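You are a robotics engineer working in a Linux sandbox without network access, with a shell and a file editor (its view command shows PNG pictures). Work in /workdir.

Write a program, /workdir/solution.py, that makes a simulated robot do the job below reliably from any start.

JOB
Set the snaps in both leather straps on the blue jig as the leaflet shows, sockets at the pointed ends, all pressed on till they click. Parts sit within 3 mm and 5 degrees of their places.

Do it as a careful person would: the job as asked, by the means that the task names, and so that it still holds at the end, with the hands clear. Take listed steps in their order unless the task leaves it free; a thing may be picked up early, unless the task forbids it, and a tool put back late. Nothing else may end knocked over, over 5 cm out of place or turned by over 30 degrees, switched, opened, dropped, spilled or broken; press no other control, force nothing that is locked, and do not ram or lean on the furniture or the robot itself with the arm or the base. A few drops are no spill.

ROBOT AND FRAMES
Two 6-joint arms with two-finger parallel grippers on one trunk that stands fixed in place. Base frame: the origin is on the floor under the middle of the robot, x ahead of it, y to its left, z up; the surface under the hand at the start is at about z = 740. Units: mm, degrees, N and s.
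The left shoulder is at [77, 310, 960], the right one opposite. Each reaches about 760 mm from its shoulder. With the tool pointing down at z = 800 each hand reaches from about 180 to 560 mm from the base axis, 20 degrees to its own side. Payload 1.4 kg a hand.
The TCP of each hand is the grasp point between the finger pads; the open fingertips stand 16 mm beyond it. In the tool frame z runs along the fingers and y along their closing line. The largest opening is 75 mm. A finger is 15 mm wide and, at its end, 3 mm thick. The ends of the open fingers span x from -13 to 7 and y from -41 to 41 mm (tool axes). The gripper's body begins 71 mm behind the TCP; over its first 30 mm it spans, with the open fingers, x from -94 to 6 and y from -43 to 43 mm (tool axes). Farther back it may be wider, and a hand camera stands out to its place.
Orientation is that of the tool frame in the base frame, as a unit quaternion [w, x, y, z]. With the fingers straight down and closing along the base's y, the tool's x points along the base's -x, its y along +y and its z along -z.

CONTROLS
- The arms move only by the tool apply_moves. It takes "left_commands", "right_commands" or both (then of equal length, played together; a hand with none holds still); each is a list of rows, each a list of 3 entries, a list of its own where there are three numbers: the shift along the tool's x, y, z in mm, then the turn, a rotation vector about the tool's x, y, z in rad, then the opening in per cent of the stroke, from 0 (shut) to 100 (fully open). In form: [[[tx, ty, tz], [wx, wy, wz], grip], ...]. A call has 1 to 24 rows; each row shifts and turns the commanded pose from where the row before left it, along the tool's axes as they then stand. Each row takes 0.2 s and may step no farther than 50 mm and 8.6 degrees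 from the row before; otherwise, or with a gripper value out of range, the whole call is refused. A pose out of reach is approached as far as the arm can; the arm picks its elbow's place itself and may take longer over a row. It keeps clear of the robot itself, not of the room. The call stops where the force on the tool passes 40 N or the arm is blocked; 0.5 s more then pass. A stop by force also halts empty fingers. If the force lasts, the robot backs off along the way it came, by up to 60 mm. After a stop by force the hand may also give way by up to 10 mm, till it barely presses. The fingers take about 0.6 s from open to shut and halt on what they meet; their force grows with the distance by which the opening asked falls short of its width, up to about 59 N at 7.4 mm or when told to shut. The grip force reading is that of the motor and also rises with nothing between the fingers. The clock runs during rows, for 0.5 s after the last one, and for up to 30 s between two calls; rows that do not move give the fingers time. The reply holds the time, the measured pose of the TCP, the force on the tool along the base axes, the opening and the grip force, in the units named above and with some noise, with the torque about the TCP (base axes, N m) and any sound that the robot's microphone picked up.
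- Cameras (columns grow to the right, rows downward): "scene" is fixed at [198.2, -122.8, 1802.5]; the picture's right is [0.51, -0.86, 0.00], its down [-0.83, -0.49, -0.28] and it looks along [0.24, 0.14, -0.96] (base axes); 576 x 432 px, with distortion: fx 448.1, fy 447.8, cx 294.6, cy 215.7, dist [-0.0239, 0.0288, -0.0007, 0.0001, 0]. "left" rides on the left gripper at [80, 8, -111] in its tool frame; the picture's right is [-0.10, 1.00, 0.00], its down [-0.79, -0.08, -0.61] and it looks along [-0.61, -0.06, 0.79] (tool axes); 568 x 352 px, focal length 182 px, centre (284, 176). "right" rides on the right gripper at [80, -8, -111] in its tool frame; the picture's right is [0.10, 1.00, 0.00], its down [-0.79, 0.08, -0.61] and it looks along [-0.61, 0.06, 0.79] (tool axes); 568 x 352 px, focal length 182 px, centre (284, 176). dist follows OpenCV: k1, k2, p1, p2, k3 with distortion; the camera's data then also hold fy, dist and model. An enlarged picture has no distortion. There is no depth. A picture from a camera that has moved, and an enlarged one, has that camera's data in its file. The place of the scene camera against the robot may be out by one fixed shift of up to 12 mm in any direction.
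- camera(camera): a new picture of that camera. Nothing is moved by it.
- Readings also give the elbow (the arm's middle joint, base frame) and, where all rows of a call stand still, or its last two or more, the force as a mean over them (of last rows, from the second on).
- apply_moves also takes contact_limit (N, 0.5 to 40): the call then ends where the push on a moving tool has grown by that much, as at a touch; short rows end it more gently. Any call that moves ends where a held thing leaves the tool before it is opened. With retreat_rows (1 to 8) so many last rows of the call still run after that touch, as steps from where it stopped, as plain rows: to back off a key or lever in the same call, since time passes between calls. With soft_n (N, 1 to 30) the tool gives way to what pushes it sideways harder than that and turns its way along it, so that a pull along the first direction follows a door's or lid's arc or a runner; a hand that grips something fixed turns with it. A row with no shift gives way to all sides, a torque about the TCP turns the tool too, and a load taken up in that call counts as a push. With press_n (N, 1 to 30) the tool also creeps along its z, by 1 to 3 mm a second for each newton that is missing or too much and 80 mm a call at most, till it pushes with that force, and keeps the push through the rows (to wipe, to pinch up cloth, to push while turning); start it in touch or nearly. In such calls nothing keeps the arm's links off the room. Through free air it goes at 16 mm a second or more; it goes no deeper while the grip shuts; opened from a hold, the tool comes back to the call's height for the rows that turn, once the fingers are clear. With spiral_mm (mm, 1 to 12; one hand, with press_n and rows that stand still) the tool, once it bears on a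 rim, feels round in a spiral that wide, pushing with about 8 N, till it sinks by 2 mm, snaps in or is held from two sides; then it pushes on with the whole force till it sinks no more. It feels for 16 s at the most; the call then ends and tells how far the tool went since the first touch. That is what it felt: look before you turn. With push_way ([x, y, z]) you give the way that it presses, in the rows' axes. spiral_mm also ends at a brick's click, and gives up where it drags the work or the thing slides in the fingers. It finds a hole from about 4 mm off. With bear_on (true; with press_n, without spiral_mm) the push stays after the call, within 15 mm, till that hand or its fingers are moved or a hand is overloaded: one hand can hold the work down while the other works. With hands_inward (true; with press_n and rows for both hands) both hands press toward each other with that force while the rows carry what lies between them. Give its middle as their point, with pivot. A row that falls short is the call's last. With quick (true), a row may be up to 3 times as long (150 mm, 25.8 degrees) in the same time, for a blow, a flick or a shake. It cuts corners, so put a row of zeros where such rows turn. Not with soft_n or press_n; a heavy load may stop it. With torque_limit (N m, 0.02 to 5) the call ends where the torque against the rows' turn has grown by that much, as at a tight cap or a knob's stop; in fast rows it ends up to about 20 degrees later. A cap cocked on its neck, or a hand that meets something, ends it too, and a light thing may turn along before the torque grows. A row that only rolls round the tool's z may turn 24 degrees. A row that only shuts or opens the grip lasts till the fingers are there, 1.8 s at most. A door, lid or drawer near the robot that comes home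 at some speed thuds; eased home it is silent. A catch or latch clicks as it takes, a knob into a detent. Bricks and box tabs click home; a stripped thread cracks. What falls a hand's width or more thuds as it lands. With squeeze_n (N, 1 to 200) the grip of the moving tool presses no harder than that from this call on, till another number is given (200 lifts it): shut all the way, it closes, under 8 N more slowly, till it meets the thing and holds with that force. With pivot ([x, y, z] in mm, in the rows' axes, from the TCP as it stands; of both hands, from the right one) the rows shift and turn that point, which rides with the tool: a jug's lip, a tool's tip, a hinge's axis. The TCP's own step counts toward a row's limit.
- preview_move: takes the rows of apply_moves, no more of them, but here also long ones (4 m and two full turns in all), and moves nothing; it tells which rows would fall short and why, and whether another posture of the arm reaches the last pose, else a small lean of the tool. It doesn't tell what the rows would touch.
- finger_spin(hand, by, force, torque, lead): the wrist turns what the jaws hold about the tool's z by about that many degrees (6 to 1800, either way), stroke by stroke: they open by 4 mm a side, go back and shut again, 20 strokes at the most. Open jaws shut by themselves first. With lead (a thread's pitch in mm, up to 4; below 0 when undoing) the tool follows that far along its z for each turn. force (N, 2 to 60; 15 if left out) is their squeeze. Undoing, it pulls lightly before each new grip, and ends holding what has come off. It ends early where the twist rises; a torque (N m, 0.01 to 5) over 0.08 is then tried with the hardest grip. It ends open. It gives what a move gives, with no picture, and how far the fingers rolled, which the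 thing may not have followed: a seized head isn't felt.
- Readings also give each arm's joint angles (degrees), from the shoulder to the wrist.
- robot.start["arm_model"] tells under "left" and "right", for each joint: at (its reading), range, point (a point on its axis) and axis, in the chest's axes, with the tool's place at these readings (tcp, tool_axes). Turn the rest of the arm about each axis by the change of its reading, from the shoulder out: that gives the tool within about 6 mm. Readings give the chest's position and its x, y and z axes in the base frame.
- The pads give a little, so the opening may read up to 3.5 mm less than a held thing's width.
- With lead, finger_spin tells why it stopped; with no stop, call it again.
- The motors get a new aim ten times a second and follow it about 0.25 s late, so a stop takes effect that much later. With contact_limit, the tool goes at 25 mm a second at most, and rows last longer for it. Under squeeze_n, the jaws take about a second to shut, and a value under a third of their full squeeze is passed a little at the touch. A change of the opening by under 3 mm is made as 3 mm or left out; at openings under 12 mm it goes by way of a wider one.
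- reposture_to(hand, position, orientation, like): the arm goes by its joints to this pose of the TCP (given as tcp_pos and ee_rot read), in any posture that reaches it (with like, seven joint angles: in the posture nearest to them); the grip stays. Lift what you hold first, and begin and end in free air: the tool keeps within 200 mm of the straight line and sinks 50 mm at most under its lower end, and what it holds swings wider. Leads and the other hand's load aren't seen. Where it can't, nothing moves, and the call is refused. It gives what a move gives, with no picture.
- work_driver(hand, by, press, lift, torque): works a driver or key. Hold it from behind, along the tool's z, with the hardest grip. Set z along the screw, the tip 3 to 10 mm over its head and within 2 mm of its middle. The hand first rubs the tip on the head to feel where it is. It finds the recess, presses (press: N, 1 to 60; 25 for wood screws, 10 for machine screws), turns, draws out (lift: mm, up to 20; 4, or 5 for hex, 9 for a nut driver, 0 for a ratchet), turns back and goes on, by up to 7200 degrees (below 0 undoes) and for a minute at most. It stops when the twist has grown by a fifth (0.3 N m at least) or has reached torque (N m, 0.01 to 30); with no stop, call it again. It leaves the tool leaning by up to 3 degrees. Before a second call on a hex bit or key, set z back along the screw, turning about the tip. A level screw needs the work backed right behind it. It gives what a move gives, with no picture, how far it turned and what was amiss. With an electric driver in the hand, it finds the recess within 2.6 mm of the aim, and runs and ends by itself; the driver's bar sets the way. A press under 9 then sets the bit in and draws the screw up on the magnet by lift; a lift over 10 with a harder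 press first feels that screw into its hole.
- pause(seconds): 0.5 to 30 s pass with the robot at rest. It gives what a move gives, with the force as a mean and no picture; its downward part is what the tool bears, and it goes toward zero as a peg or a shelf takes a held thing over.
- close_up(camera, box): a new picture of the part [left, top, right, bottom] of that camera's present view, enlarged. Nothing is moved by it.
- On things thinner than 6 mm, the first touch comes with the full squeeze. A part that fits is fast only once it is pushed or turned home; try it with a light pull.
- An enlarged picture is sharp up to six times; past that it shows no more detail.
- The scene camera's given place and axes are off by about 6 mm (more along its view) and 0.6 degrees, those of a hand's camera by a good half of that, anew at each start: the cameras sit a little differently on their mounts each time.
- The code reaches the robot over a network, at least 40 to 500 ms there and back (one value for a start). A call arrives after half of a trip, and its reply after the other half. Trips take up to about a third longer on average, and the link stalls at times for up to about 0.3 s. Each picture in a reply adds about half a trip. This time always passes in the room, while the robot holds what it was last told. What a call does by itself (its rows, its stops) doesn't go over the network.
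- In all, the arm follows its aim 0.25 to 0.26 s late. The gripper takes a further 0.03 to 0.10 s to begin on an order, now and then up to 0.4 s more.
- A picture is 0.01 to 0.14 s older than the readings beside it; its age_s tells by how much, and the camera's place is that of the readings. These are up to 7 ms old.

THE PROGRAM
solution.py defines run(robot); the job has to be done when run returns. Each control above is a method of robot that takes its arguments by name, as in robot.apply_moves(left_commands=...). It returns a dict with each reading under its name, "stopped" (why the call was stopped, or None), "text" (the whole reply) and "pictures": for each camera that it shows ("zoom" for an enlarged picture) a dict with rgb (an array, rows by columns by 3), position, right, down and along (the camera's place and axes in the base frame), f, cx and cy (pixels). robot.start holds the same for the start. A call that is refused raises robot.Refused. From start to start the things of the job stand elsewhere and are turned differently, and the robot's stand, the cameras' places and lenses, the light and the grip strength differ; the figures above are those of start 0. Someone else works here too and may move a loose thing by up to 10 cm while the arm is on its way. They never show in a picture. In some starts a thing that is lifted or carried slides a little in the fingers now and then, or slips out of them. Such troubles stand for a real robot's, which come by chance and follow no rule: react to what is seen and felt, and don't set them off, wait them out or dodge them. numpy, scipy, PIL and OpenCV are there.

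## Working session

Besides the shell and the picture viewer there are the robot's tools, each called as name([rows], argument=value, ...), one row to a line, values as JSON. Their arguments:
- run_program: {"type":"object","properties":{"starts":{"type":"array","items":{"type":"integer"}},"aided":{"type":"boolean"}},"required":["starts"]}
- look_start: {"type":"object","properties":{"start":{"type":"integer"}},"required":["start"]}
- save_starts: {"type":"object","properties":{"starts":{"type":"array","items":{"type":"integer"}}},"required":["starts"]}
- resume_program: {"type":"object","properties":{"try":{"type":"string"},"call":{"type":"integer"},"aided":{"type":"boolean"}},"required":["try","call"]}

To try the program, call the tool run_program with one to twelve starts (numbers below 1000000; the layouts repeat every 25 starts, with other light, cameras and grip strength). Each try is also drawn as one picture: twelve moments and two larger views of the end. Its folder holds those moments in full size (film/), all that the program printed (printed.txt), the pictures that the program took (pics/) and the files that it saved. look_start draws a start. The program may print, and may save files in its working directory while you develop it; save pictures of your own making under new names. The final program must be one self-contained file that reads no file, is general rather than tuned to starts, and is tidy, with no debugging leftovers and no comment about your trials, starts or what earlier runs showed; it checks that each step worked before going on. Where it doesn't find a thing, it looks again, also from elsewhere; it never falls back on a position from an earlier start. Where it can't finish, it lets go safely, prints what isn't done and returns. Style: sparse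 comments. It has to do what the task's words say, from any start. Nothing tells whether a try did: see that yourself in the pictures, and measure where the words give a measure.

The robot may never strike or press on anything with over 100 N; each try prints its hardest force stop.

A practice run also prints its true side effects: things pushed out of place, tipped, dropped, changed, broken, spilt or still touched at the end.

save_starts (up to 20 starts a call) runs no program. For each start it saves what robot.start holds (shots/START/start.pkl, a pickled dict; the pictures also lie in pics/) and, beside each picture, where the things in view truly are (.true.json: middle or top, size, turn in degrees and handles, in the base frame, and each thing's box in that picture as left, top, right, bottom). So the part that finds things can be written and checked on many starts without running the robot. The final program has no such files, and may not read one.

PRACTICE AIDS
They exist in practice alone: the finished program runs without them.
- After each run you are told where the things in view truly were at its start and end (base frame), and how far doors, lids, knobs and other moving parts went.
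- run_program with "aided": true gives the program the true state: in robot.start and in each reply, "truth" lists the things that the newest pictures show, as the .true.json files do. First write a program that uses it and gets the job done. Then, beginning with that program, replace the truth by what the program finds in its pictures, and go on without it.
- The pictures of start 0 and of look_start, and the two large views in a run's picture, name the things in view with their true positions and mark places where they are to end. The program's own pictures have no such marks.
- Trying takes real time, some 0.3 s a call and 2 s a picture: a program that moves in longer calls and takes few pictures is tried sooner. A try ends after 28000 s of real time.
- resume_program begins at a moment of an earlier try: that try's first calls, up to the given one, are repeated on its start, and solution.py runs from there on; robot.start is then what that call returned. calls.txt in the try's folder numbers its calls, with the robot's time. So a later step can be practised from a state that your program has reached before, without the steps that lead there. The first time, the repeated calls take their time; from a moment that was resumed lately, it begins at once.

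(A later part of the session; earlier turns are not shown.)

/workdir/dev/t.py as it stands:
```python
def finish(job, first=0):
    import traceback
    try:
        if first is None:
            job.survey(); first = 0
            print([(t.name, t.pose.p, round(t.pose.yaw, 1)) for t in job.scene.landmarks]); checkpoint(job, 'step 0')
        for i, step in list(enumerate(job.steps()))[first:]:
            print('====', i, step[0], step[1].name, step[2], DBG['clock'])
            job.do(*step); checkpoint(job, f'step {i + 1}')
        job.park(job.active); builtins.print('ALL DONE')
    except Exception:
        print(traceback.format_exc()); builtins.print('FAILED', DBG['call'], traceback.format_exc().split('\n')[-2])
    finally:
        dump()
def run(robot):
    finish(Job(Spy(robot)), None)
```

```bash
cd /workdir && ls && wc -l src/*.py dev/*.py && cat mk.sh && cat src/a_geometry.py src/e_arm.py
```

```text
__pycache__
dev
mk.sh
mont.py
pics
runs
shots
solution.py
src
start0
tmp
  169 src/a_geometry.py
  219 src/b_vision.py
  133 src/c_things.py
   86 src/d_belief.py
  197 src/e_arm.py
  126 src/f_scene.py
  124 src/g_job.py
  175 src/h_parts.py
  195 src/i_straps.py
   18 src/j_run.py
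   35 dev/arm0.py
   41 dev/arm1.py
   90 dev/hooks.py
   25 dev/id.py
   35 dev/id2.py
   43 dev/id3.py
   42 dev/kin.py
   43 dev/lib.py
    4 dev/quiet.py
   16 dev/t.py
   15 dev/t2.py
   17 dev/t3.py
   81 dev/vis0.py
 1929 total
#!/bin/sh
cd /workdir; cat src/*.py dev/hooks.py ${1:-dev/t.py} > solution.py; python3 -m py_compile solution.py && python3 -m pyflakes solution.py 2>/dev/null | head
"""Sets the snaps in two leather straps on the blue jig, guided by the hand cameras."""
import re
from collections import namedtuple
from itertools import islice, product

import cv2
import numpy as np
from numpy.linalg import norm
from scipy.linalg import block_diag
from scipy.optimize import least_squares
from scipy.spatial.transform import Rotation

UP = np.array([0., 0., 1.])


class Trouble(Exception):
    """The job cannot go on."""


class Setback(Trouble):
    """A step has not worked and may be tried again."""


# ---------------------------------------------------------------- geometry

def vec(*v):
    return np.array(v, float)


def unit(v):
    return np.asarray(v, float) / (norm(v, axis=-1, keepdims=True) + 1e-12)


def spin(w):
    return cv2.Rodrigues(np.asarray(w, float))[0]


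def unspin(R):
    return Rotation.from_matrix(R).as_rotvec()


def about(axis, deg):
    c, s = np.cos(np.radians(deg)), np.sin(np.radians(deg))
    i, j = (axis + 1) % 3, (axis + 2) % 3
    R = np.eye(3)
    R[i, i], R[i, j], R[j, i], R[j, j] = c, -s, s, c
    return R


def wrap(deg):
    return (deg + 180) % 360 - 180


def bearing(v):
    return np.degrees(np.arctan2(v[1], v[0]))


def heading(deg):
    return about(2, deg)[:, 0]


def cross_matrix(v):
    return np.array([[0, -v[2], v[1]], [v[2], 0, -v[0]], [-v[1], v[0], 0]])


def carried(lever):
    """Turns a twist about one point into the twist about a point that lies lever away."""
    return np.block([[np.eye(3), -cross_matrix(lever)], [np.zeros((3, 3)), np.eye(3)]])


def attitude(toward, lean, cant=0.):
    """Fingers down, leaning toward a bearing; cant tips their closing line."""
    return about(2, toward) @ about(0, cant) @ about(1, -lean) @ np.diag([-1., 1., -1.])


class Pose:
    def __init__(self, p=(0, 0, 0), R=np.eye(3)):
        self.p, self.R = np.array(p, float), R

    def __call__(self, X):
        return np.asarray(X, float) @ self.R.T + self.p

    def __mul__(self, other):
        return Pose(self(other.p), self.R @ other.R)

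    def __add__(self, shift):
        return Pose(self.p + shift, self.R)

    @property
    def inv(self):
        return Pose(-self.p @ self.R, self.R.T)

    @property
    def yaw(self):
        return bearing(self.R[:, 0])

    def nudged(self, twist):
        return Pose(self.p + twist[:3], spin(twist[3:]) @ self.R)

    def twist_to(self, other):
        return np.r_[other.p - self.p, unspin(other.R @ self.R.T)]


def flat(p, yaw):
    return Pose(p, about(2, yaw))


class Linkage:
    """One arm's kinematics. Joints: yaw, shoulder, elbow, pitch, swing, roll, in degrees."""
    SKEW = 13.8
    MOTORS = [0, 1, 3, 4, 5, 6]

    def __init__(self, model, chest):
        point, axis = np.array(model['point']) + chest, np.array(model['axis'])
        self.base = vec(*point[0][:2], point[1][2])
        self.offset = norm((point[1] - point[0])[:2])
        wrist = point[5] + axis[5] * ((point[6] - point[5]) @ axis[5])
        self.upper, self.fore = norm(point[3] - point[1]), norm(point[4] - point[3])
        self.link = norm(wrist - point[4])
        self.wrist = np.array(model['tool_axes']) @ (wrist - model['tcp'] - chest)
        q = self.joints(Pose(model['tcp'] + chest, np.transpose(model['tool_axes'])))
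        self.signs = np.sign([a @ b for a, (_, b) in zip(axis[self.MOTORS], self.chain(q)[1])])
        self.zero = q - self.signs * np.array(model['at'])[self.MOTORS]

    def angles(self, readings):
        return self.zero + self.signs * np.array(readings)[self.MOTORS]

    def chain(self, q):
        R, p, joints = about(2, q[0]), self.base, [(self.base, UP)]
        p = p + R[:, 0] * self.offset
        for angle, length in zip(q[1:4], (self.upper, self.fore, self.link)):
            joints.append((p, R[:, 1]))
            R = R @ about(1, angle)
            p = p + R[:, 2] * length
        joints.append((p, -R[:, 0]))
        R = R @ about(0, -q[4])
        joints.append((p, R[:, 2]))
        R = R @ about(2, q[5])
        return Pose(p - R @ self.wrist, R), joints

    def pose(self, q):
        return self.chain(q)[0]

    def jacobian(self, q):
        tool, joints = self.chain(q)
        return np.array([np.r_[cross_matrix(a) @ (tool.p - p), a] for p, a in joints]).T

    def solve(self, tool):
        w = tool(self.wrist) - self.base
        out = unit([w[0], w[1], 0])
        side, z = vec(-out[1], out[0], 0), tool.R[:, 2]
        d = unit(z - side * (z @ side))
        k = w - d * self.link - out * self.offset
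        r, h = k @ out, k[2]
        span = np.hypot(r, h)
        bend = np.arccos(np.clip((span ** 2 - self.upper ** 2 - self.fore ** 2) / (2 * self.upper * self.fore), -1, 1))
        shoulder = np.arctan2(r, h) - np.arctan2(self.fore * np.sin(bend), self.upper + self.fore * np.cos(bend))
        pitch = np.arctan2(d @ out, d[2]) % (2 * np.pi) - shoulder - bend
        x = cross_matrix(side) @ d
        roll = np.arctan2(tool.R[:, 0] @ cross_matrix(z) @ x, tool.R[:, 0] @ x)
        return np.degrees([np.arctan2(w[1], w[0]), shoulder, bend, pitch, np.arcsin(z @ side), roll]), span

    def joints(self, tool):
        return self.solve(tool)[0]

    def room(self, tool):
        """Least distance from a limit, in mm of stretch or in degrees; negative when out of reach."""
        q, span = self.solve(tool)
        return min(self.upper + self.fore - 2.5 - span, 155 - q[2], 85 - abs(q[3] - self.SKEW), 85 - abs(q[4]), 116 - abs(q[5]))


# ---------------------------------------------------------------- one arm

class Arm:
    """Keeps three poses apart: aim (commanded), read (from the motors) and pose (where the tool truly is)."""
    STIFFNESS = vec(80, 80, 80, 10, 10, 10) * 1000
    FRICTION = vec(.3, 1., .55, .45, .45, .4)
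    SCATTER = vec(.09, .18, .24, .18, .13, .12)
    STROKE = 75.

    def __init__(self, robot, hand, belief):
        self.robot, self.hand, self.belief = robot, hand, belief
        self.side = 1 if hand == 'left' else -1
        self.linkage = Linkage(robot.start['arm_model'][hand], vec(*robot.start['chest position']))
        self.note(robot.start)
        self.aim, self.grip, self.load = self.read, self.STROKE, None
        shot = robot.start['pictures'][hand]
        axes = Rotation.from_matrix(np.c_[shot['right'], shot['down'], shot['along']]).as_matrix()
        self.mount = self.read.inv * Pose(shot['position'], axes)
        self.view = vec(*shot['rgb'].shape[1::-1]), vec(shot['cx'], shot['cy']), shot['f']
        belief.add_arm(self)

    def note(self, reply):
        w, x, y, z = reply[self.hand + '_ee_rot']
        self.read = Pose(reply[self.hand + '_tcp_pos'], Rotation.from_quat([x, y, z, w]).as_matrix())
        self.opening, self.angles = reply[self.hand + '_gripper_width'], self.linkage.angles(reply[self.hand + '_joint angles'])
        self.clicked = bool(re.search('heard:.*(snap|click)', reply['text']))

    @property
    def pose(self):
        return self.belief.true_tool(self, self.read)

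    @property
    def joints(self):
        return self.linkage.joints(self.read)

    @property
    def corners(self):
        return [self.pose(body) for body in gripper(self.opening)]

    def joints_for(self, pose):
        return self.linkage.joints(self.belief.reading_for(self, pose))

    def room(self, pose):
        return self.linkage.room(self.belief.reading_for(self, pose))

    def outward(self, X):
        return bearing(X - self.linkage.base)

    def distance(self, X):
        return norm((X - self.linkage.base)[:2])

    def drawn_in(self, aim, margin=1.):
        """The pose, brought toward the shoulder as far as it takes to reach it."""
        for _ in range(200):
            if self.linkage.solve(aim)[1] < self.linkage.upper + self.linkage.fore - 2.5 - margin:
                break
            aim = aim + unit(vec(*(self.linkage.base - aim.p)[:2], 0))
        return aim

    def send(self, aims, **options):
        """Runs through these commanded poses; False if the arm stopped on the way."""
        rows, at = [], self.aim
        for aim in aims:
            way = at.twist_to(aim)
            count = int(max(norm(way[:3]) / 49, np.degrees(norm(way[3:])) / 8.5)) + 1
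            for _ in range(count):
                rows.append([*(way.reshape(2, 3) / count @ at.R).tolist(), self.grip / self.STROKE * 100])
                at = at.nudged(way / count)
        for i in range(0, len(rows), 24):
            reply = self.robot.apply_moves(**{self.hand + '_commands': rows[i:i + 24]}, **options)
            self.note(reply)
            stopped = reply['stopped'] or 'out of reach' in reply['text']
            if stopped:
                break
        self.aim = self.read if stopped else at
        if self.load and self.opening < 1.2:
            raise Setback(f'the {self.load.name} has slipped out')
        return not stopped

    def set_grip(self, opening, **options):
        self.grip = float(np.clip(opening, 0, self.STROKE))
        self.send([self.aim], **options)

    def route(self, start, goal):
        a, b = self.linkage.joints(start), self.linkage.joints(goal)
        count = int(max(abs(b - a).max() / 6, norm(goal.p - start.p) / 35)) + 1
        poses = [self.linkage.pose(a + (b - a) * k / count) for k in range(1, count)]
        floor = min(start.p[2], goal.p[2])
        return [self.drawn_in(p + max(floor - p.p[2], 0) * UP) for p in poses] + [goal]

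    def travel(self, goal):
        """Goes through free air, by its joints."""
        goal = self.drawn_in(self.belief.reading_for(self, goal))
        for _ in range(3):
            if self.send(self.route(self.aim, goal)):
                return
        raise Trouble(f'the {self.hand} arm does not get through')

    def nudge(self, turn, free=True, pace=.7):
        """Turns the joints: the command leads each past its friction, then falls back so that it rests."""
        start, turn = self.angles, turn * (abs(turn) > .04)
        count = min(int(abs(turn[:3]).max() / pace) + 1, 12)
        steps = [start + np.sign(turn) * self.FRICTION + turn * min(k / count, 1) for k in range(1, count + 3)]
        if self.send([self.drawn_in(self.linkage.pose(q), -1.5) for q in steps + [start + turn]]) and free:
            miss = self.angles - self.linkage.joints(self.aim)
            self.aim = self.linkage.pose(self.angles - np.clip(.65 * miss, -self.SCATTER, self.SCATTER))

    def shift(self, way, **options):
        self.nudge(self.linkage.joints(self.drawn_in(self.read + way)) - self.joints, **options)

    def rise(self, height):
        """Goes up until the TCP is this high."""
        if height > self.pose.p[2] + 4:
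            self.shift((height - self.pose.p[2]) * UP, pace=1.5)

    def leverage(self, q, point):
        """Twist of a point in the tool's frame for a degree of each joint."""
        return np.radians(carried(self.linkage.pose(q).R @ point) @ self.linkage.jacobian(q))

    @property
    def tip(self):
        return self.load.local.p if self.load else vec(0, 0, 16)

    def settle(self, goal, mm, deg=2.5, slack=0., tries=12):
        """Works the soft joints onto a pose, moving no more of them than needed; slack is allowed along the shoulder's arc."""
        target, axes = self.joints_for(goal), (goal * self.load.local).R if self.load else np.eye(3)
        effect = block_diag(axes.T, axes.T) @ self.leverage(target, self.tip)
        arc = effect[:, 1] / effect[2, 1]
        effect = np.linalg.solve(np.linalg.cholesky(spread(mm, deg) + slack ** 2 * np.outer(arc, arc)), effect)
        noise = (norm(effect, axis=0) * self.SCATTER) ** 2
        for _ in range(tries):
            miss = effect @ (target - self.joints)
            if norm(miss) < 1:
                return True
            plans = []
            for chosen in product((0, 1), repeat=6):
                turn = np.linalg.pinv(effect * chosen) @ miss
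                left = norm(miss - effect @ turn)
                plans.append(((left > .75, left ** 2 + .15 * noise @ chosen), turn))
            self.nudge(min(plans, key=lambda plan: plan[0])[1])
        return norm(effect @ (target - self.joints)) < 1.5

    def over(self, goal, height):
        """The pose from which the shoulder alone lets the tool down onto the goal."""
        q = self.joints_for(goal)
        back = q + np.eye(6)[1] * height / self.leverage(q, self.tip)[2, 1]
        return self.belief.true_tool(self, self.linkage.pose(back))

    def dip(self, depth):
        """Sinks by the shoulder alone, which adds no scatter to the side; it bears lightly on what it meets."""
        self.nudge(-np.eye(6)[1] * depth / self.leverage(self.joints, self.tip)[2, 1], free=False, pace=.4)

    def push(self, rest, force):
        """Winds up the joints from these angles till the tip pushes with a force; False if they cannot."""
        wind = np.degrees(np.degrees(self.leverage(rest, self.tip)[:3]).T @ force / self.STIFFNESS)
        aim = self.linkage.pose(rest + wind)
        return abs(wind).max() < 11.3 and self.send([self.aim.nudged(self.aim.twist_to(aim) / 2), aim, aim])

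    def relax(self):
        for _ in range(2):
            self.send([self.aim.nudged(self.aim.twist_to(self.read) / 2), self.read])

    def picture(self, zoom=1., at=None):
        camera = self.pose * self.mount
        if zoom == 1:
            shot = self.robot.camera(camera=self.hand)['pictures'][self.hand]
        else:
            (size, centre, f), d = self.view, camera.inv(at)
            middle = np.clip(centre + f * d[:2] / max(d[2], 5), size / zoom / 2, size - size / zoom / 2)
            box = np.r_[middle - size / zoom / 2, middle + size / zoom / 2]
            shot = self.robot.close_up(camera=self.hand, box=box.round(1).tolist())['pictures']['zoom']
        return Picture(shot, camera, self.corners)

    def calibrate(self):
        """Finds where the camera sits against the fingers, from their tips at two openings over bare table."""
        marks = []
        for opening in (self.STROKE, 35):
            self.set_grip(opening)
            picture = self.picture(4., self.pose([5, 0, 14]))
            picture.pose = self.mount
            for side in (-1, 1):
                tip = vec(5.3, side * (self.opening / 2 + 1.73), 15.5)
                marks.append((picture, tip, dark_tip(picture, tip)))

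        def misfit(twist):
            for picture, _, _ in marks:
                picture.pose = self.mount.nudged(twist)
            gaps = [(picture.pixel(tip) - uv) / .3 for picture, tip, uv in marks]
            return np.r_[np.ravel(gaps), twist / [3, 3, 3, .006, .006, .006]]

        fit = least_squares(misfit, np.zeros(6), x_scale=[1, 1, 1, .005, .005, .005])
        if abs(fit.fun).max() < 4:
            self.mount = self.mount.nudged(fit.x)
            return True
        return False
```

```bash
cd /workdir && cat src/b_vision.py src/c_things.py src/d_belief.py
```

```text
# ---------------------------------------------------------------- pictures

class Picture:
    def __init__(self, shot, pose, screens):
        self.rgb = cv2.GaussianBlur(shot['rgb'].astype(np.float32), (0, 0), .7)
        self.f, self.centre, self.pose = shot['f'], vec(shot['cx'], shot['cy']) - .5, pose
        self.free = np.zeros(self.rgb.shape[:2], np.uint8)
        self.free[3:-3, 3:-3] = 1
        self.free = self.without(screens)

    def pixel(self, X):
        d = self.pose.inv(X)
        return self.centre + self.f * d[..., :2] / np.maximum(d[..., 2:], 5.)

    def ray(self, uv):
        return self.pose.R @ vec(*(uv - self.centre) / self.f, 1)

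    def scale(self, X):
        return self.f / max(self.pose.inv(X)[2], 5.)

    def without(self, screens):
        """Mask of what is left in view behind convex bodies, each given by its corners."""
        free = self.free.copy()
        for corners in screens:
            depth = self.pose.inv(corners)[:, 2] - 10
            ahead = depth > 0
            cuts = [a + (b - a) * s / (s - t) for a, s in zip(corners[ahead], depth[ahead]) for b, t in zip(corners[~ahead], depth[~ahead])]
            if ahead.any():
                outline = cv2.convexHull(np.round(self.pixel(np.vstack([corners[ahead], *cuts]))).astype(np.int32))
                cv2.fillConvexPoly(free, outline, 0)
                cv2.polylines(free, [outline], True, 0, 3)
        return free

    def project(self, pose, edges):
        """Visible side of a thing's edges: points, pixels, outward directions in the picture, looks."""
        edges = edges[edges[:, 13] * np.sum(edges[:, 6:9] * unit(pose.inv(self.pose.p) - edges[:, :3]), 1) >= edges[:, 14]]
        X = pose(edges[:, :3])
        uv = self.pixel(X)
        along, out = (self.pixel(X + .2 * edges[:, i:i + 3] @ pose.R.T) - uv for i in (3, 6))
        across = unit(along[:, ::-1] * [-1, 1])
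        return X, uv, across * np.sign(np.sum(across * out, 1))[:, None], edges[:, 9:13]


def sample(image, uv, how=cv2.INTER_LINEAR):
    grid = uv.reshape(len(uv), -1, 2).astype(np.float32)
    return cv2.remap(image, grid, None, how).reshape(uv.shape[:-1] + image.shape[2:])


def edge_rows(X, along, out, step=(0, 0, 0), thread=False, side=0, margin=0.):
    """Points of an edge or a thread with direction, outward normal and colour step; side says which way they must face."""
    return np.column_stack([np.broadcast_to(c, (len(X), n)) for c, n in
                            ((X, 3), (along, 3), (out, 3), (step, 3), (thread, 1), (side, 1), (margin, 1))])


def circle(centre, radius, count=32, **options):
    out = np.array([heading(a) for a in (np.arange(count) + .5) * 360 / count])
    return edge_rows(centre + radius * out, np.cross(UP, out), out, **options)


def segment(a, b, **options):
    count = int(norm(b - a) / 4) + 1
    X = a + np.outer((np.arange(count) + .5) / count, b - a)
    return edge_rows(X, unit(b - a), np.cross(unit(b - a), UP), **options)


def polygon(outline, z, **options):
    return np.vstack([segment(vec(*a, z), vec(*b, z), **options) for a, b in zip(outline, np.roll(outline, -1, 0))])


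def rectangle(x0, x1, y0, y1):
    return np.array([[x0, y0], [x1, y0], [x1, y1], [x0, y1]], float)


def solid(outline, low, high):
    return np.array([[*p, z] for p in outline for z in (low, high)])


def peaks(profile):
    """For the inner samples of each row: whether it is a peak, and where between the samples that lies."""
    before, here, after = profile[:, :-2], profile[:, 1:-1], profile[:, 2:]
    return (here >= after) & (here > before), np.clip((before - after) / (2 * (before - 2 * here + after) - 1e-9), -1, 1)


def nearest_edges(picture, uv, across, looks, reach):
    """How far across each expected edge the picture shows one, and how clearly: told by colour, placed by brightness."""
    k = np.arange(-reach - 2.5, reach + 2.6, .5)
    line = uv[:, None] + k[:, None] * across[:, None]
    colour = sum(sample(picture.rgb, line + j * across[:, None, ::-1] * [-1, 1]) for j in (-1, 0, 1)) / 3
    level, step, thread = np.log(colour + 25), looks[:, :3], looks[:, 3:] > 0
    change = np.where(thread[..., None], level[:, 3:-3] - (level[:, :-6] + level[:, 6:]) / 2, level[:, 4:-2] - level[:, 2:-4])
    slope = np.where(step.any(1)[:, None], np.einsum('ijk,ik->ij', change, step), norm(change, axis=2) / 1.7)
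    rows, k, strength = np.arange(len(uv)), k[4:-4], slope[:, 1:-1]
    merit = peaks(slope)[0] * (np.minimum(strength, .07) + .1 * strength) * np.exp(-.5 * (k / reach) ** 2)
    best = merit.argmax(1)
    clear = np.clip(strength[rows, best] / .045, 0, 1) * (merit[rows, best] > 0)
    rise = colour[:, 4:-2] ** 1.5 - colour[:, 2:-4] ** 1.5
    sharp = np.where(thread, slope, np.hypot(rise @ [.45, .9, .15], rise[..., 0] - rise[..., 2]))
    peak, finer = peaks(sharp)
    near = peak * sharp[:, 1:-1] * np.maximum(1 - ((k - k[best, None]) / 2) ** 2, 0)
    best = near.argmax(1)
    return k[best] + .5 * finer[rows, best], clear * (near[rows, best] > 0)


# Share is the part of the edges that agree among those that fix the least certain direction; bulk is that among all.
Fit = namedtuple('Fit', 'pose doubt share bulk')


def fit_edges(picture, edges, expected, doubt, screens=(), start=None, slack=0.):
    """The pose that lays a thing's edges on the picture's."""
    free, prior, pose = picture.without(screens), np.linalg.inv(doubt), start or expected
    grain = max(1., (picture.f / 180) ** .5)
    reach = None
    for _ in range(12):
        X, uv, across, looks = picture.project(pose, edges)
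        local = picture.pose.inv(X)
        keep = (sample(free, uv, cv2.INTER_NEAREST) > 0) & (local[:, 2] > 40)
        if keep.sum() < 15:
            return Fit(expected, doubt, 0., 0.)
        X, uv, across, looks, local = X[keep], uv[keep], across[keep], looks[keep], local[keep]
        m = np.c_[across, -np.sum(across * local[:, :2], 1) / local[:, 2]] * picture.f / local[:, 2:] @ picture.pose.R.T
        J = np.c_[m, np.cross(X - pose.p, m)]
        if reach is None:
            spread = slack * picture.scale(pose.p) or 2.5 * np.sqrt(np.sum(J @ doubt * J, 1).mean())
            reach = np.clip(spread, 3 * grain, 12 * grain)
        gap, clear = nearest_edges(picture, uv, across, looks, reach)
        back, shift, weight = pose.twist_to(expected), np.zeros(6), 4 / grain ** 2 / (1 + len(X) / 60)
        for width in (reach, reach / 2, reach / 4):
            w = weight * clear / (1 + ((gap - J @ shift) / width) ** 2)
            known = J.T * w @ J + prior
            shift = np.linalg.solve(known, J.T @ (w * gap) + prior @ back)
        pose, moved = pose.nudged(shift), abs(J @ shift).mean()
        if reach <= 2 * grain and moved < .1:
            break
        reach = max(2 * grain, reach * (.85 if moved > reach / 6 else .55))
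    agree = (abs(gap - J @ shift) < .8 * grain) & (clear > .4)
    ways = unit(np.c_[J[:, :2], (J[:, 5] - np.cross(X.mean(0) - pose.p, m)[:, 2]) / 60])
    share = np.linalg.eigvals(np.linalg.solve(ways.T @ ways + np.eye(3), ways[agree].T @ ways[agree] + np.eye(3) / 2)).real.min()
    return Fit(pose, np.linalg.inv(known), share, agree.mean())


def match_shape(picture, edges, pose, reach, screens=()):
    """Where in the picture, within reach mm, a small thing's edges fit best, and how well."""
    _, uv, across, _ = picture.project(pose, edges)
    free = picture.without(screens)
    keep = sample(free, uv, cv2.INTER_NEAREST) > 0
    if keep.sum() < 25:
        return None, 0.
    uv, across = uv[keep], across[keep]
    span = int(reach * picture.scale(pose.p)) + 2
    low = np.floor(uv.min(0)).astype(int) - 2
    size = np.ceil(uv.max(0)).astype(int) + 3 - low
    window = np.stack(np.meshgrid(*(np.arange(a - span, a + n + span) for a, n in zip(low, size))), -1)
    rgb = sample(picture.rgb, window)
    gv, gu = np.gradient(np.log(rgb + 25), axis=(0, 1))
    power = np.sum(gu ** 2 + gv ** 2, 2)
    seen = sample(free, window, cv2.INTER_NEAREST) / (cv2.dilate(power, np.ones((3, 3))) + .003)
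    slant = np.dstack([np.sum(gu ** 2 - gv ** 2, 2) * seen, np.sum(2 * gu * gv, 2) * seen]).astype(np.float32)
    pattern, corner = np.zeros((size[1], size[0], 2), np.float32), np.floor(uv).astype(int)
    for d in ((0, 0), (0, 1), (1, 0), (1, 1)):
        share = np.prod(1 - abs(corner + d - uv), 1)[:, None]
        np.add.at(pattern, tuple((corner + d - low).T[::-1]),
                  share * np.c_[across[:, 0] ** 2 - across[:, 1] ** 2, 2 * across.prod(1)])
    score = cv2.matchTemplate(slant, pattern, cv2.TM_CCORR) / len(uv)
    score = cv2.GaussianBlur(score, (0, 0), .6)
    v, u = np.add(np.unravel_index(score[1:-1, 1:-1].argmax(), np.subtract(score.shape, 2)), 1)
    finer = [np.clip((a - c) / (2 * (a - 2 * b + c) - 1e-9), -1, 1) for a, b, c in (score[v, u - 1:u + 2], score[v - 1:v + 2, u])]
    return picture.pixel(pose.p) + [u - span, v - span] + finer, score[v, u]


def colour_classes(rgb, seen):
    """Masks of the job's colours in a view from above, with the table taken as grey."""
    level = np.log(rgb + 8)
    tint = level[..., ::2] - level[..., 1:2]
    dull = seen & (norm(tint, axis=2) < .17)
    r, b = np.moveaxis(tint - (np.median(tint[dull], 0) if dull.any() else 0), 2, 0)
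    light = np.where(seen, level.mean(2), 0)
    neutral, tan = np.hypot(r, b) < .16, r > .13 - .56 * b
    dark = cv2.morphologyEx(light, cv2.MORPH_CLOSE, np.ones((17, 17))) - light > .33
    classes = dict(blue=(b - r > .37) & (b > .13), red=(r > .2) & (b > -.13), wood=(b < -.22) & ~tan,
                   brown=tan & (b < -.15) & (r > .25), black=neutral & dark, table=neutral & ~dark)
    return {name: (mask & seen).astype(np.float32) for name, mask in classes.items()}


def sweep(picture, shape, level, around, radius, screens=()):
    """Places of a flat thing's colours within radius of a point, best first."""
    cell, half = 3, 52
    ticks = np.arange(-radius // cell - half, radius // cell + half + 1) * cell
    grid = np.dstack([*np.meshgrid(around[0] + ticks, around[1] + ticks), np.full((len(ticks),) * 2, level)])
    uv = picture.pixel(grid)
    seen = (sample(picture.without(screens), uv, cv2.INTER_NEAREST) > 0) & (picture.pose.inv(grid)[..., 2] > 40)
    classes = colour_classes(sample(picture.rgb, uv), seen)
    scores, yaws = [], range(0, 360, 6)
    for yaw in yaws:
        score = 0
        for name, outline, inside, beside in shape.paint:
            body = np.zeros((2 * half + 1,) * 2, np.float32)
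            cv2.fillPoly(body, [np.round(outline @ about(2, yaw)[:2, :2].T / cell + half).astype(np.int32)], 1)
            pattern = inside * body + beside * (cv2.dilate(body, np.ones((9, 9))) - body)
            score = score + cv2.matchTemplate(classes[name], pattern, cv2.TM_CCORR)
        scores.append(score * cell ** 2 / cv2.contourArea(shape.outline.astype(np.float32)))
    places = grid[half:-half, half:-half]
    best, turn = np.max(scores, 0) * (places[..., 0] < shape.farthest), np.argmax(scores, 0)
    while best.max() > .2:
        at = np.unravel_index(best.argmax(), best.shape)
        yield flat(places[at], yaws[turn[at]])
        best[norm(places - places[at], axis=2) < 110] = 0


def dark_tip(picture, X):
    """Middle of the topmost 7 square mm of the dark finger that ends near X."""
    scale = picture.scale(X)
    low = np.maximum(picture.pixel(X) - 10 * scale, 0).astype(int)
    patch = picture.rgb[low[1]:low[1] + int(24 * scale), low[0]:low[0] + int(20 * scale)].mean(2).astype(np.uint8)
    dark = cv2.threshold(patch, 0, 1, cv2.THRESH_BINARY_INV | cv2.THRESH_OTSU)[1]
    labels = cv2.connectedComponents(dark)[1]
    v, u = np.nonzero(labels == np.bincount(labels.ravel(), dark.ravel()).argmax())
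    return low + np.c_[u, v][:int(7 * scale ** 2)].mean(0)


# ---------------------------------------------------------------- the things of the job

TABLE = 740.
HOLES = (-85, -43, 43, 85)
ROWS = {'brass': 24, 'nickel': -30}
POCKET_DEPTH, PEDESTAL, RAILS, LEATHER, STRAP_TOP = 3.6, 10., 14., 3.5, 3.8
WARM, BRIGHT = vec(1, 0, -1), vec(1, 1, 1) / 3


class Slab:
    """A flat thing; its frame lies in its top face. Its blocks are boxes that the hands keep clear of."""

    def __init__(self, name, outline, height, colour, step, farthest):
        self.name, self.outline, self.height, self.farthest = name, outline, height, farthest
        self.edges = np.vstack([polygon(outline, 0, step=step, side=-1), polygon(outline, -height, step=step, side=1)])
        if height > 5:
            self.edges = np.vstack([self.edges, polygon(outline, 0, step=-BRIGHT, side=1, margin=.25)])
        self.corners = solid(outline, -height, 0)
        self.blocks = [(self.corners.min(0), self.corners.max(0))]
        self.paint = [(colour, outline, 1, -1), ('table', outline, -.7, 0)]


def jig_shape():
    shape = Slab('jig', rectangle(-135, 135, -59, 59), 15.8, 'blue', WARM, 680)
    rim = shape.edges[(shape.edges[:, 7] < .5) | (shape.edges[:, 2] < 0)]
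    fence = [segment(vec(-135 * way, y, z), vec(135 * way, y, z), step=-WARM, side=side)
             for way, y in ((1, 53.5), (-1, 59.1)) for z, side in ((5.5, -1), (0, 1))]
    pockets = [circle(vec(x, y, 0), 10.6, 24, step=BRIGHT, side=-1, margin=.1) for x in HOLES for y in ROWS.values()]
    shape.edges = np.vstack([rim, *fence, *pockets])
    shape.paint.append(('red', rectangle(-135, 135, 53, 59), 4, 2))
    shape.blocks += [((-135, 53, 0), (135, 59, 6.6))] + [((-88, y - 3, 0), (88, y + 3, 11)) for y in ROWS.values()]
    return shape


def board_shape():
    shape = Slab('board', rectangle(-105, 105, -55, 55), 10., 'wood', -WARM, 720)
    shape.blocks.append(((-86, -37, 0), (86, 37, 24)))
    return shape


def strap_shape(colour):
    outline = vec([-125.5, -3], [-110, -16], [108, -16], [108, 16], [-110, 16], [-125.5, 3])
    shape = Slab(colour + ' strap', outline, LEATHER, colour, -WARM if colour == 'brown' else BRIGHT, 880)
    seams = [segment(vec(-100, y, 0), vec(100, y, 0), step=BRIGHT, thread=True) for y in (-13.2, 13.2)]
    holes = [circle(vec(x, 0, 0), 2.9, 12) for x in HOLES]
    ends = shape.edges[abs(shape.edges[:, 7]) < .95]
    shape.edges = np.vstack([shape.edges if colour == 'brown' else ends, *seams, *holes])
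    return shape


class Turned:
    """A turned part, from its profile (radius, height) up the outside and in to the axis; its frame lies in its foot."""

    def __init__(self, name, profile):
        self.name, self.profile = name, vec(*profile)
        self.radius, self.height = self.profile.max(0)
        self.rings = np.vstack([circle(z * UP, r, int(12 + 4 * r)) for r, z in profile if r])
        self.corners = np.vstack([self.rings[::4, :3]])

    def edges(self, eye):
        """The rings and upright outlines that can be seen from a point in the part's frame."""
        side = unit(np.cross(UP, eye))
        walls = [edge_rows(s * r * side + np.outer(np.arange(z + .3, top, .6), UP), UP, s * side)
                 for (r, z), (above, top) in zip(self.profile, self.profile[1:]) if r == above and top > z + 1 for s in (-1, 1)]
        rows = np.vstack([self.rings, *walls])
        sight = rows[:, None, :3] + np.arange(.4, 16, .4)[:, None] * unit(eye)
        section = np.c_[norm(sight[..., :2], axis=2).ravel(), sight[..., 2].ravel()]
        body = np.zeros((200, 300), np.uint8)
        cv2.fillPoly(body, [np.round(np.vstack([[0, 0], self.profile]) * 10).astype(np.int32)], 1)
        blocked = sample(cv2.erode(body, np.ones((3, 3))), section.reshape(len(rows), -1, 2) * 10, cv2.INTER_NEAREST)
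        return rows[~blocked.any(1)]


JIG = jig_shape()
BOARD = board_shape()
STRAPS = {'brass': strap_shape('brown'), 'nickel': strap_shape('black')}
# The rails, their crossbar and the leaflet's stand, from the brown strap as it lies on them.
RACK = [((-74, -24.5, -18), (-62, 86, -3.5)), ((54, -24.5, -18), (66, 86, -3.5)), ((-68, 16, -18), (60, 46, -11)),
        ((-300, 90, -18), (300, 300, 40)), ((-300, 110, 40), (300, 300, 300))]
CAP = Turned('cap', [(8.6, 0), (10, 1.15), (10, 2.95), (9.25, 3.85), (7.75, 3.85), (7.4, 3.3), (2.25, 3.3), (2.25, 13), (1.2, 14), (0, 14)])
SOCKET = Turned('socket', [(9.5, 0), (9.5, 4.9), (8.45, 6.2), (6.85, 6.2), (6.1, 5.4), (6.1, 1.5), (2.5, 1.5), (2.5, 0)])
STUD = Turned('stud', [(9.5, 0), (9.5, 1.4), (8.9, 2), (5, 2), (5, 4.8), (5.7, 6.2), (4.7, 8), (2.5, 8), (2.5, 0)])
POST = Turned('post', [(2.25, 0), (2.25, 5.8), (1.2, 6.8), (0, 6.8)])


def gripper(opening):
    """Convex bodies that together cover the fingers and the palm, in the tool frame."""
    tip = [(7, -.3, 16.5), (7, 3.3, 16.5), (-6, -.3, 16.5), (-6, 3.3, 16.5), (7, -.3, -14), (7, 10.5, -14), (-28, -.3, -14)]
    root = [(7, -.3, -12), (7, 10, -12), (-26, -.3, -12), (7, -.3, -68), (7, 26, -55), (7, 26, -68), (-94, -.3, -72)]
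    fingers = [(vec(*body) + [0, opening / 2, 0]) * [1, side, 1] for body in (tip, root) for side in (-1, 1)]
    return fingers + [solid(rectangle(-94, 8, -45, 45), -120, -63)]


def skin(opening):
    """Points all over the hand, with its camera and its motor, in the tool frame."""
    z = np.arange(-70, 17, 4.3)
    back = np.interp(z, (-70, -14, 16), (-94, -28, -5))
    thick = np.interp(z, (-58, -14, 16), (26, 10.5, 3))
    fingers = [(x, side * (opening / 2 + t), z) for z, b, t in zip(z, back, thick)
               for x in np.linspace(b, 7, int((7 - b) / 14) + 2) for side in (-1, 1)]
    palm = [(x, y, -71) for x in np.linspace(-94, 6, 8) for y in (-43, -20, 0, 20, 43)]
    return np.vstack([fingers, palm, solid(rectangle(-135, -94, -35, 35), -190, -110), solid(rectangle(65, 100, -25, 25), -130, -100)])


def clearance(X, obstacles):
    """Least distance of points from boxes, each given by a frame and two corners; negative inside one."""
    least = np.inf
    for frame, low, high in obstacles:
        Y = frame.inv(X)
        beyond = np.maximum(low - Y, Y - high)
        least = min(least, (norm(np.maximum(beyond, 0), axis=1) + np.minimum(beyond.max(1), 0)).min())
    return least


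class Thing:
    """Something that lies on the table, rests on another thing or rides in a hand."""

    def __init__(self, shape, pose, base=None, metal=None):
        self.shape, self.metal, self.name = shape, metal, f'{metal} {shape.name}' if metal else shape.name
        self.put(pose, base)

    def put(self, pose, base=None):
        self.base, self.local = base, base.pose.inv * pose if base else pose

    @property
    def pose(self):
        return self.base.pose * self.local if self.base else self.local

    @property
    def corners(self):
        return self.pose(self.shape.corners)


# ---------------------------------------------------------------- where the hands truly are

def spread(mm, deg):
    return np.diag(np.r_[np.broadcast_to(mm, 3), np.radians(np.broadcast_to(deg, 3))] ** 2)


class Belief:
    """Kalman filter over the landmarks' poses and each arm's errors: joint offsets, tool offset, a local remainder."""
    LOCAL = spread(2.5, .5)
    RESTING = spread((0, 0, .3), (.04, .04, 0))
    ADRIFT = spread((100, 100, 0), (0, 0, 45))

    def __init__(self):
        self.x, self.P = np.zeros(0), np.zeros((0, 0))
        self.index, self.origin, self.posture = {}, {}, {}

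    def enter(self, key, *doubts):
        start = len(self.x)
        self.P = block_diag(self.P, *doubts)
        self.x = np.r_[self.x, np.zeros(len(self.P) - start)]
        self.index[key] = np.arange(start, len(self.x))

    def add_arm(self, arm):
        self.enter(arm, np.diag(np.radians([.7, 1, 1.5, 2.5, 2.5, 2.5]) ** 2), spread(4, .5), self.LOCAL)
        self.posture[arm] = np.zeros(6)

    def add_landmark(self, thing):
        self.enter(thing, self.RESTING + self.ADRIFT)
        self.origin[thing] = thing.pose

    def forget(self, thing):
        self.origin.pop(thing, None)
        self.index.pop(thing, None)

    def nearness(self, arm, q):
        return np.exp(-norm(q - self.posture[arm]) / 30)

    def true_tool(self, arm, read):
        joints, offset, local = self.x[self.index[arm]].reshape(3, 6)
        q = arm.linkage.joints(read)
        tool = arm.linkage.pose(q + np.degrees(joints)) * arm.linkage.pose(q).inv * read * Pose().nudged(offset)
        return tool.nudged(local * self.nearness(arm, q))

    def reading_for(self, arm, tool):
        read = tool
        for _ in range(3):
            read = read.nudged(self.true_tool(arm, read).twist_to(tool))
        return read

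    def age(self, arm):
        """Lets the local remainder fade with the way that the arm has gone since the last look."""
        q, i = arm.joints, self.index[arm][12:]
        keep = min(self.nearness(arm, q), .99)
        self.x[i] *= keep
        self.P[i] *= keep
        self.P[:, i] *= keep
        self.P[np.ix_(i, i)] += (1 - keep ** 2) * self.LOCAL
        self.posture[arm] = q

    def sensitivity(self, arm, thing):
        tool, A = arm.pose, np.zeros((6, len(self.x)))
        errors = np.c_[arm.linkage.jacobian(self.posture[arm]), block_diag(tool.R, tool.R), np.eye(6)]
        A[:, self.index[arm]] = -carried(thing.pose.p - tool.p) @ errors
        if thing in self.index:
            A[:, self.index[thing]] = np.eye(6)
        return A

    def doubt(self, arm, thing):
        A = self.sensitivity(arm, thing)
        return A @ self.P @ A.T

    def unsettle(self, thing):
        self.P[np.ix_(self.index[thing], self.index[thing])] += self.ADRIFT

    def learn(self, arm, thing, seen, doubt):
        """Takes over a landmark's pose as fitted in this arm's picture."""
        before, relative = self.doubt(arm, thing), arm.pose.inv * seen
        gain = self.P @ self.sensitivity(arm, thing).T @ np.linalg.inv(before)
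        for _ in range(4):
            self.x += gain @ thing.pose.twist_to(arm.pose * relative)
            for landmark, origin in self.origin.items():
                landmark.put(origin.nudged(self.x[self.index[landmark]]))
        self.P -= gain @ (before - doubt) @ gain.T
        self.P = (self.P + self.P.T) / 2
```

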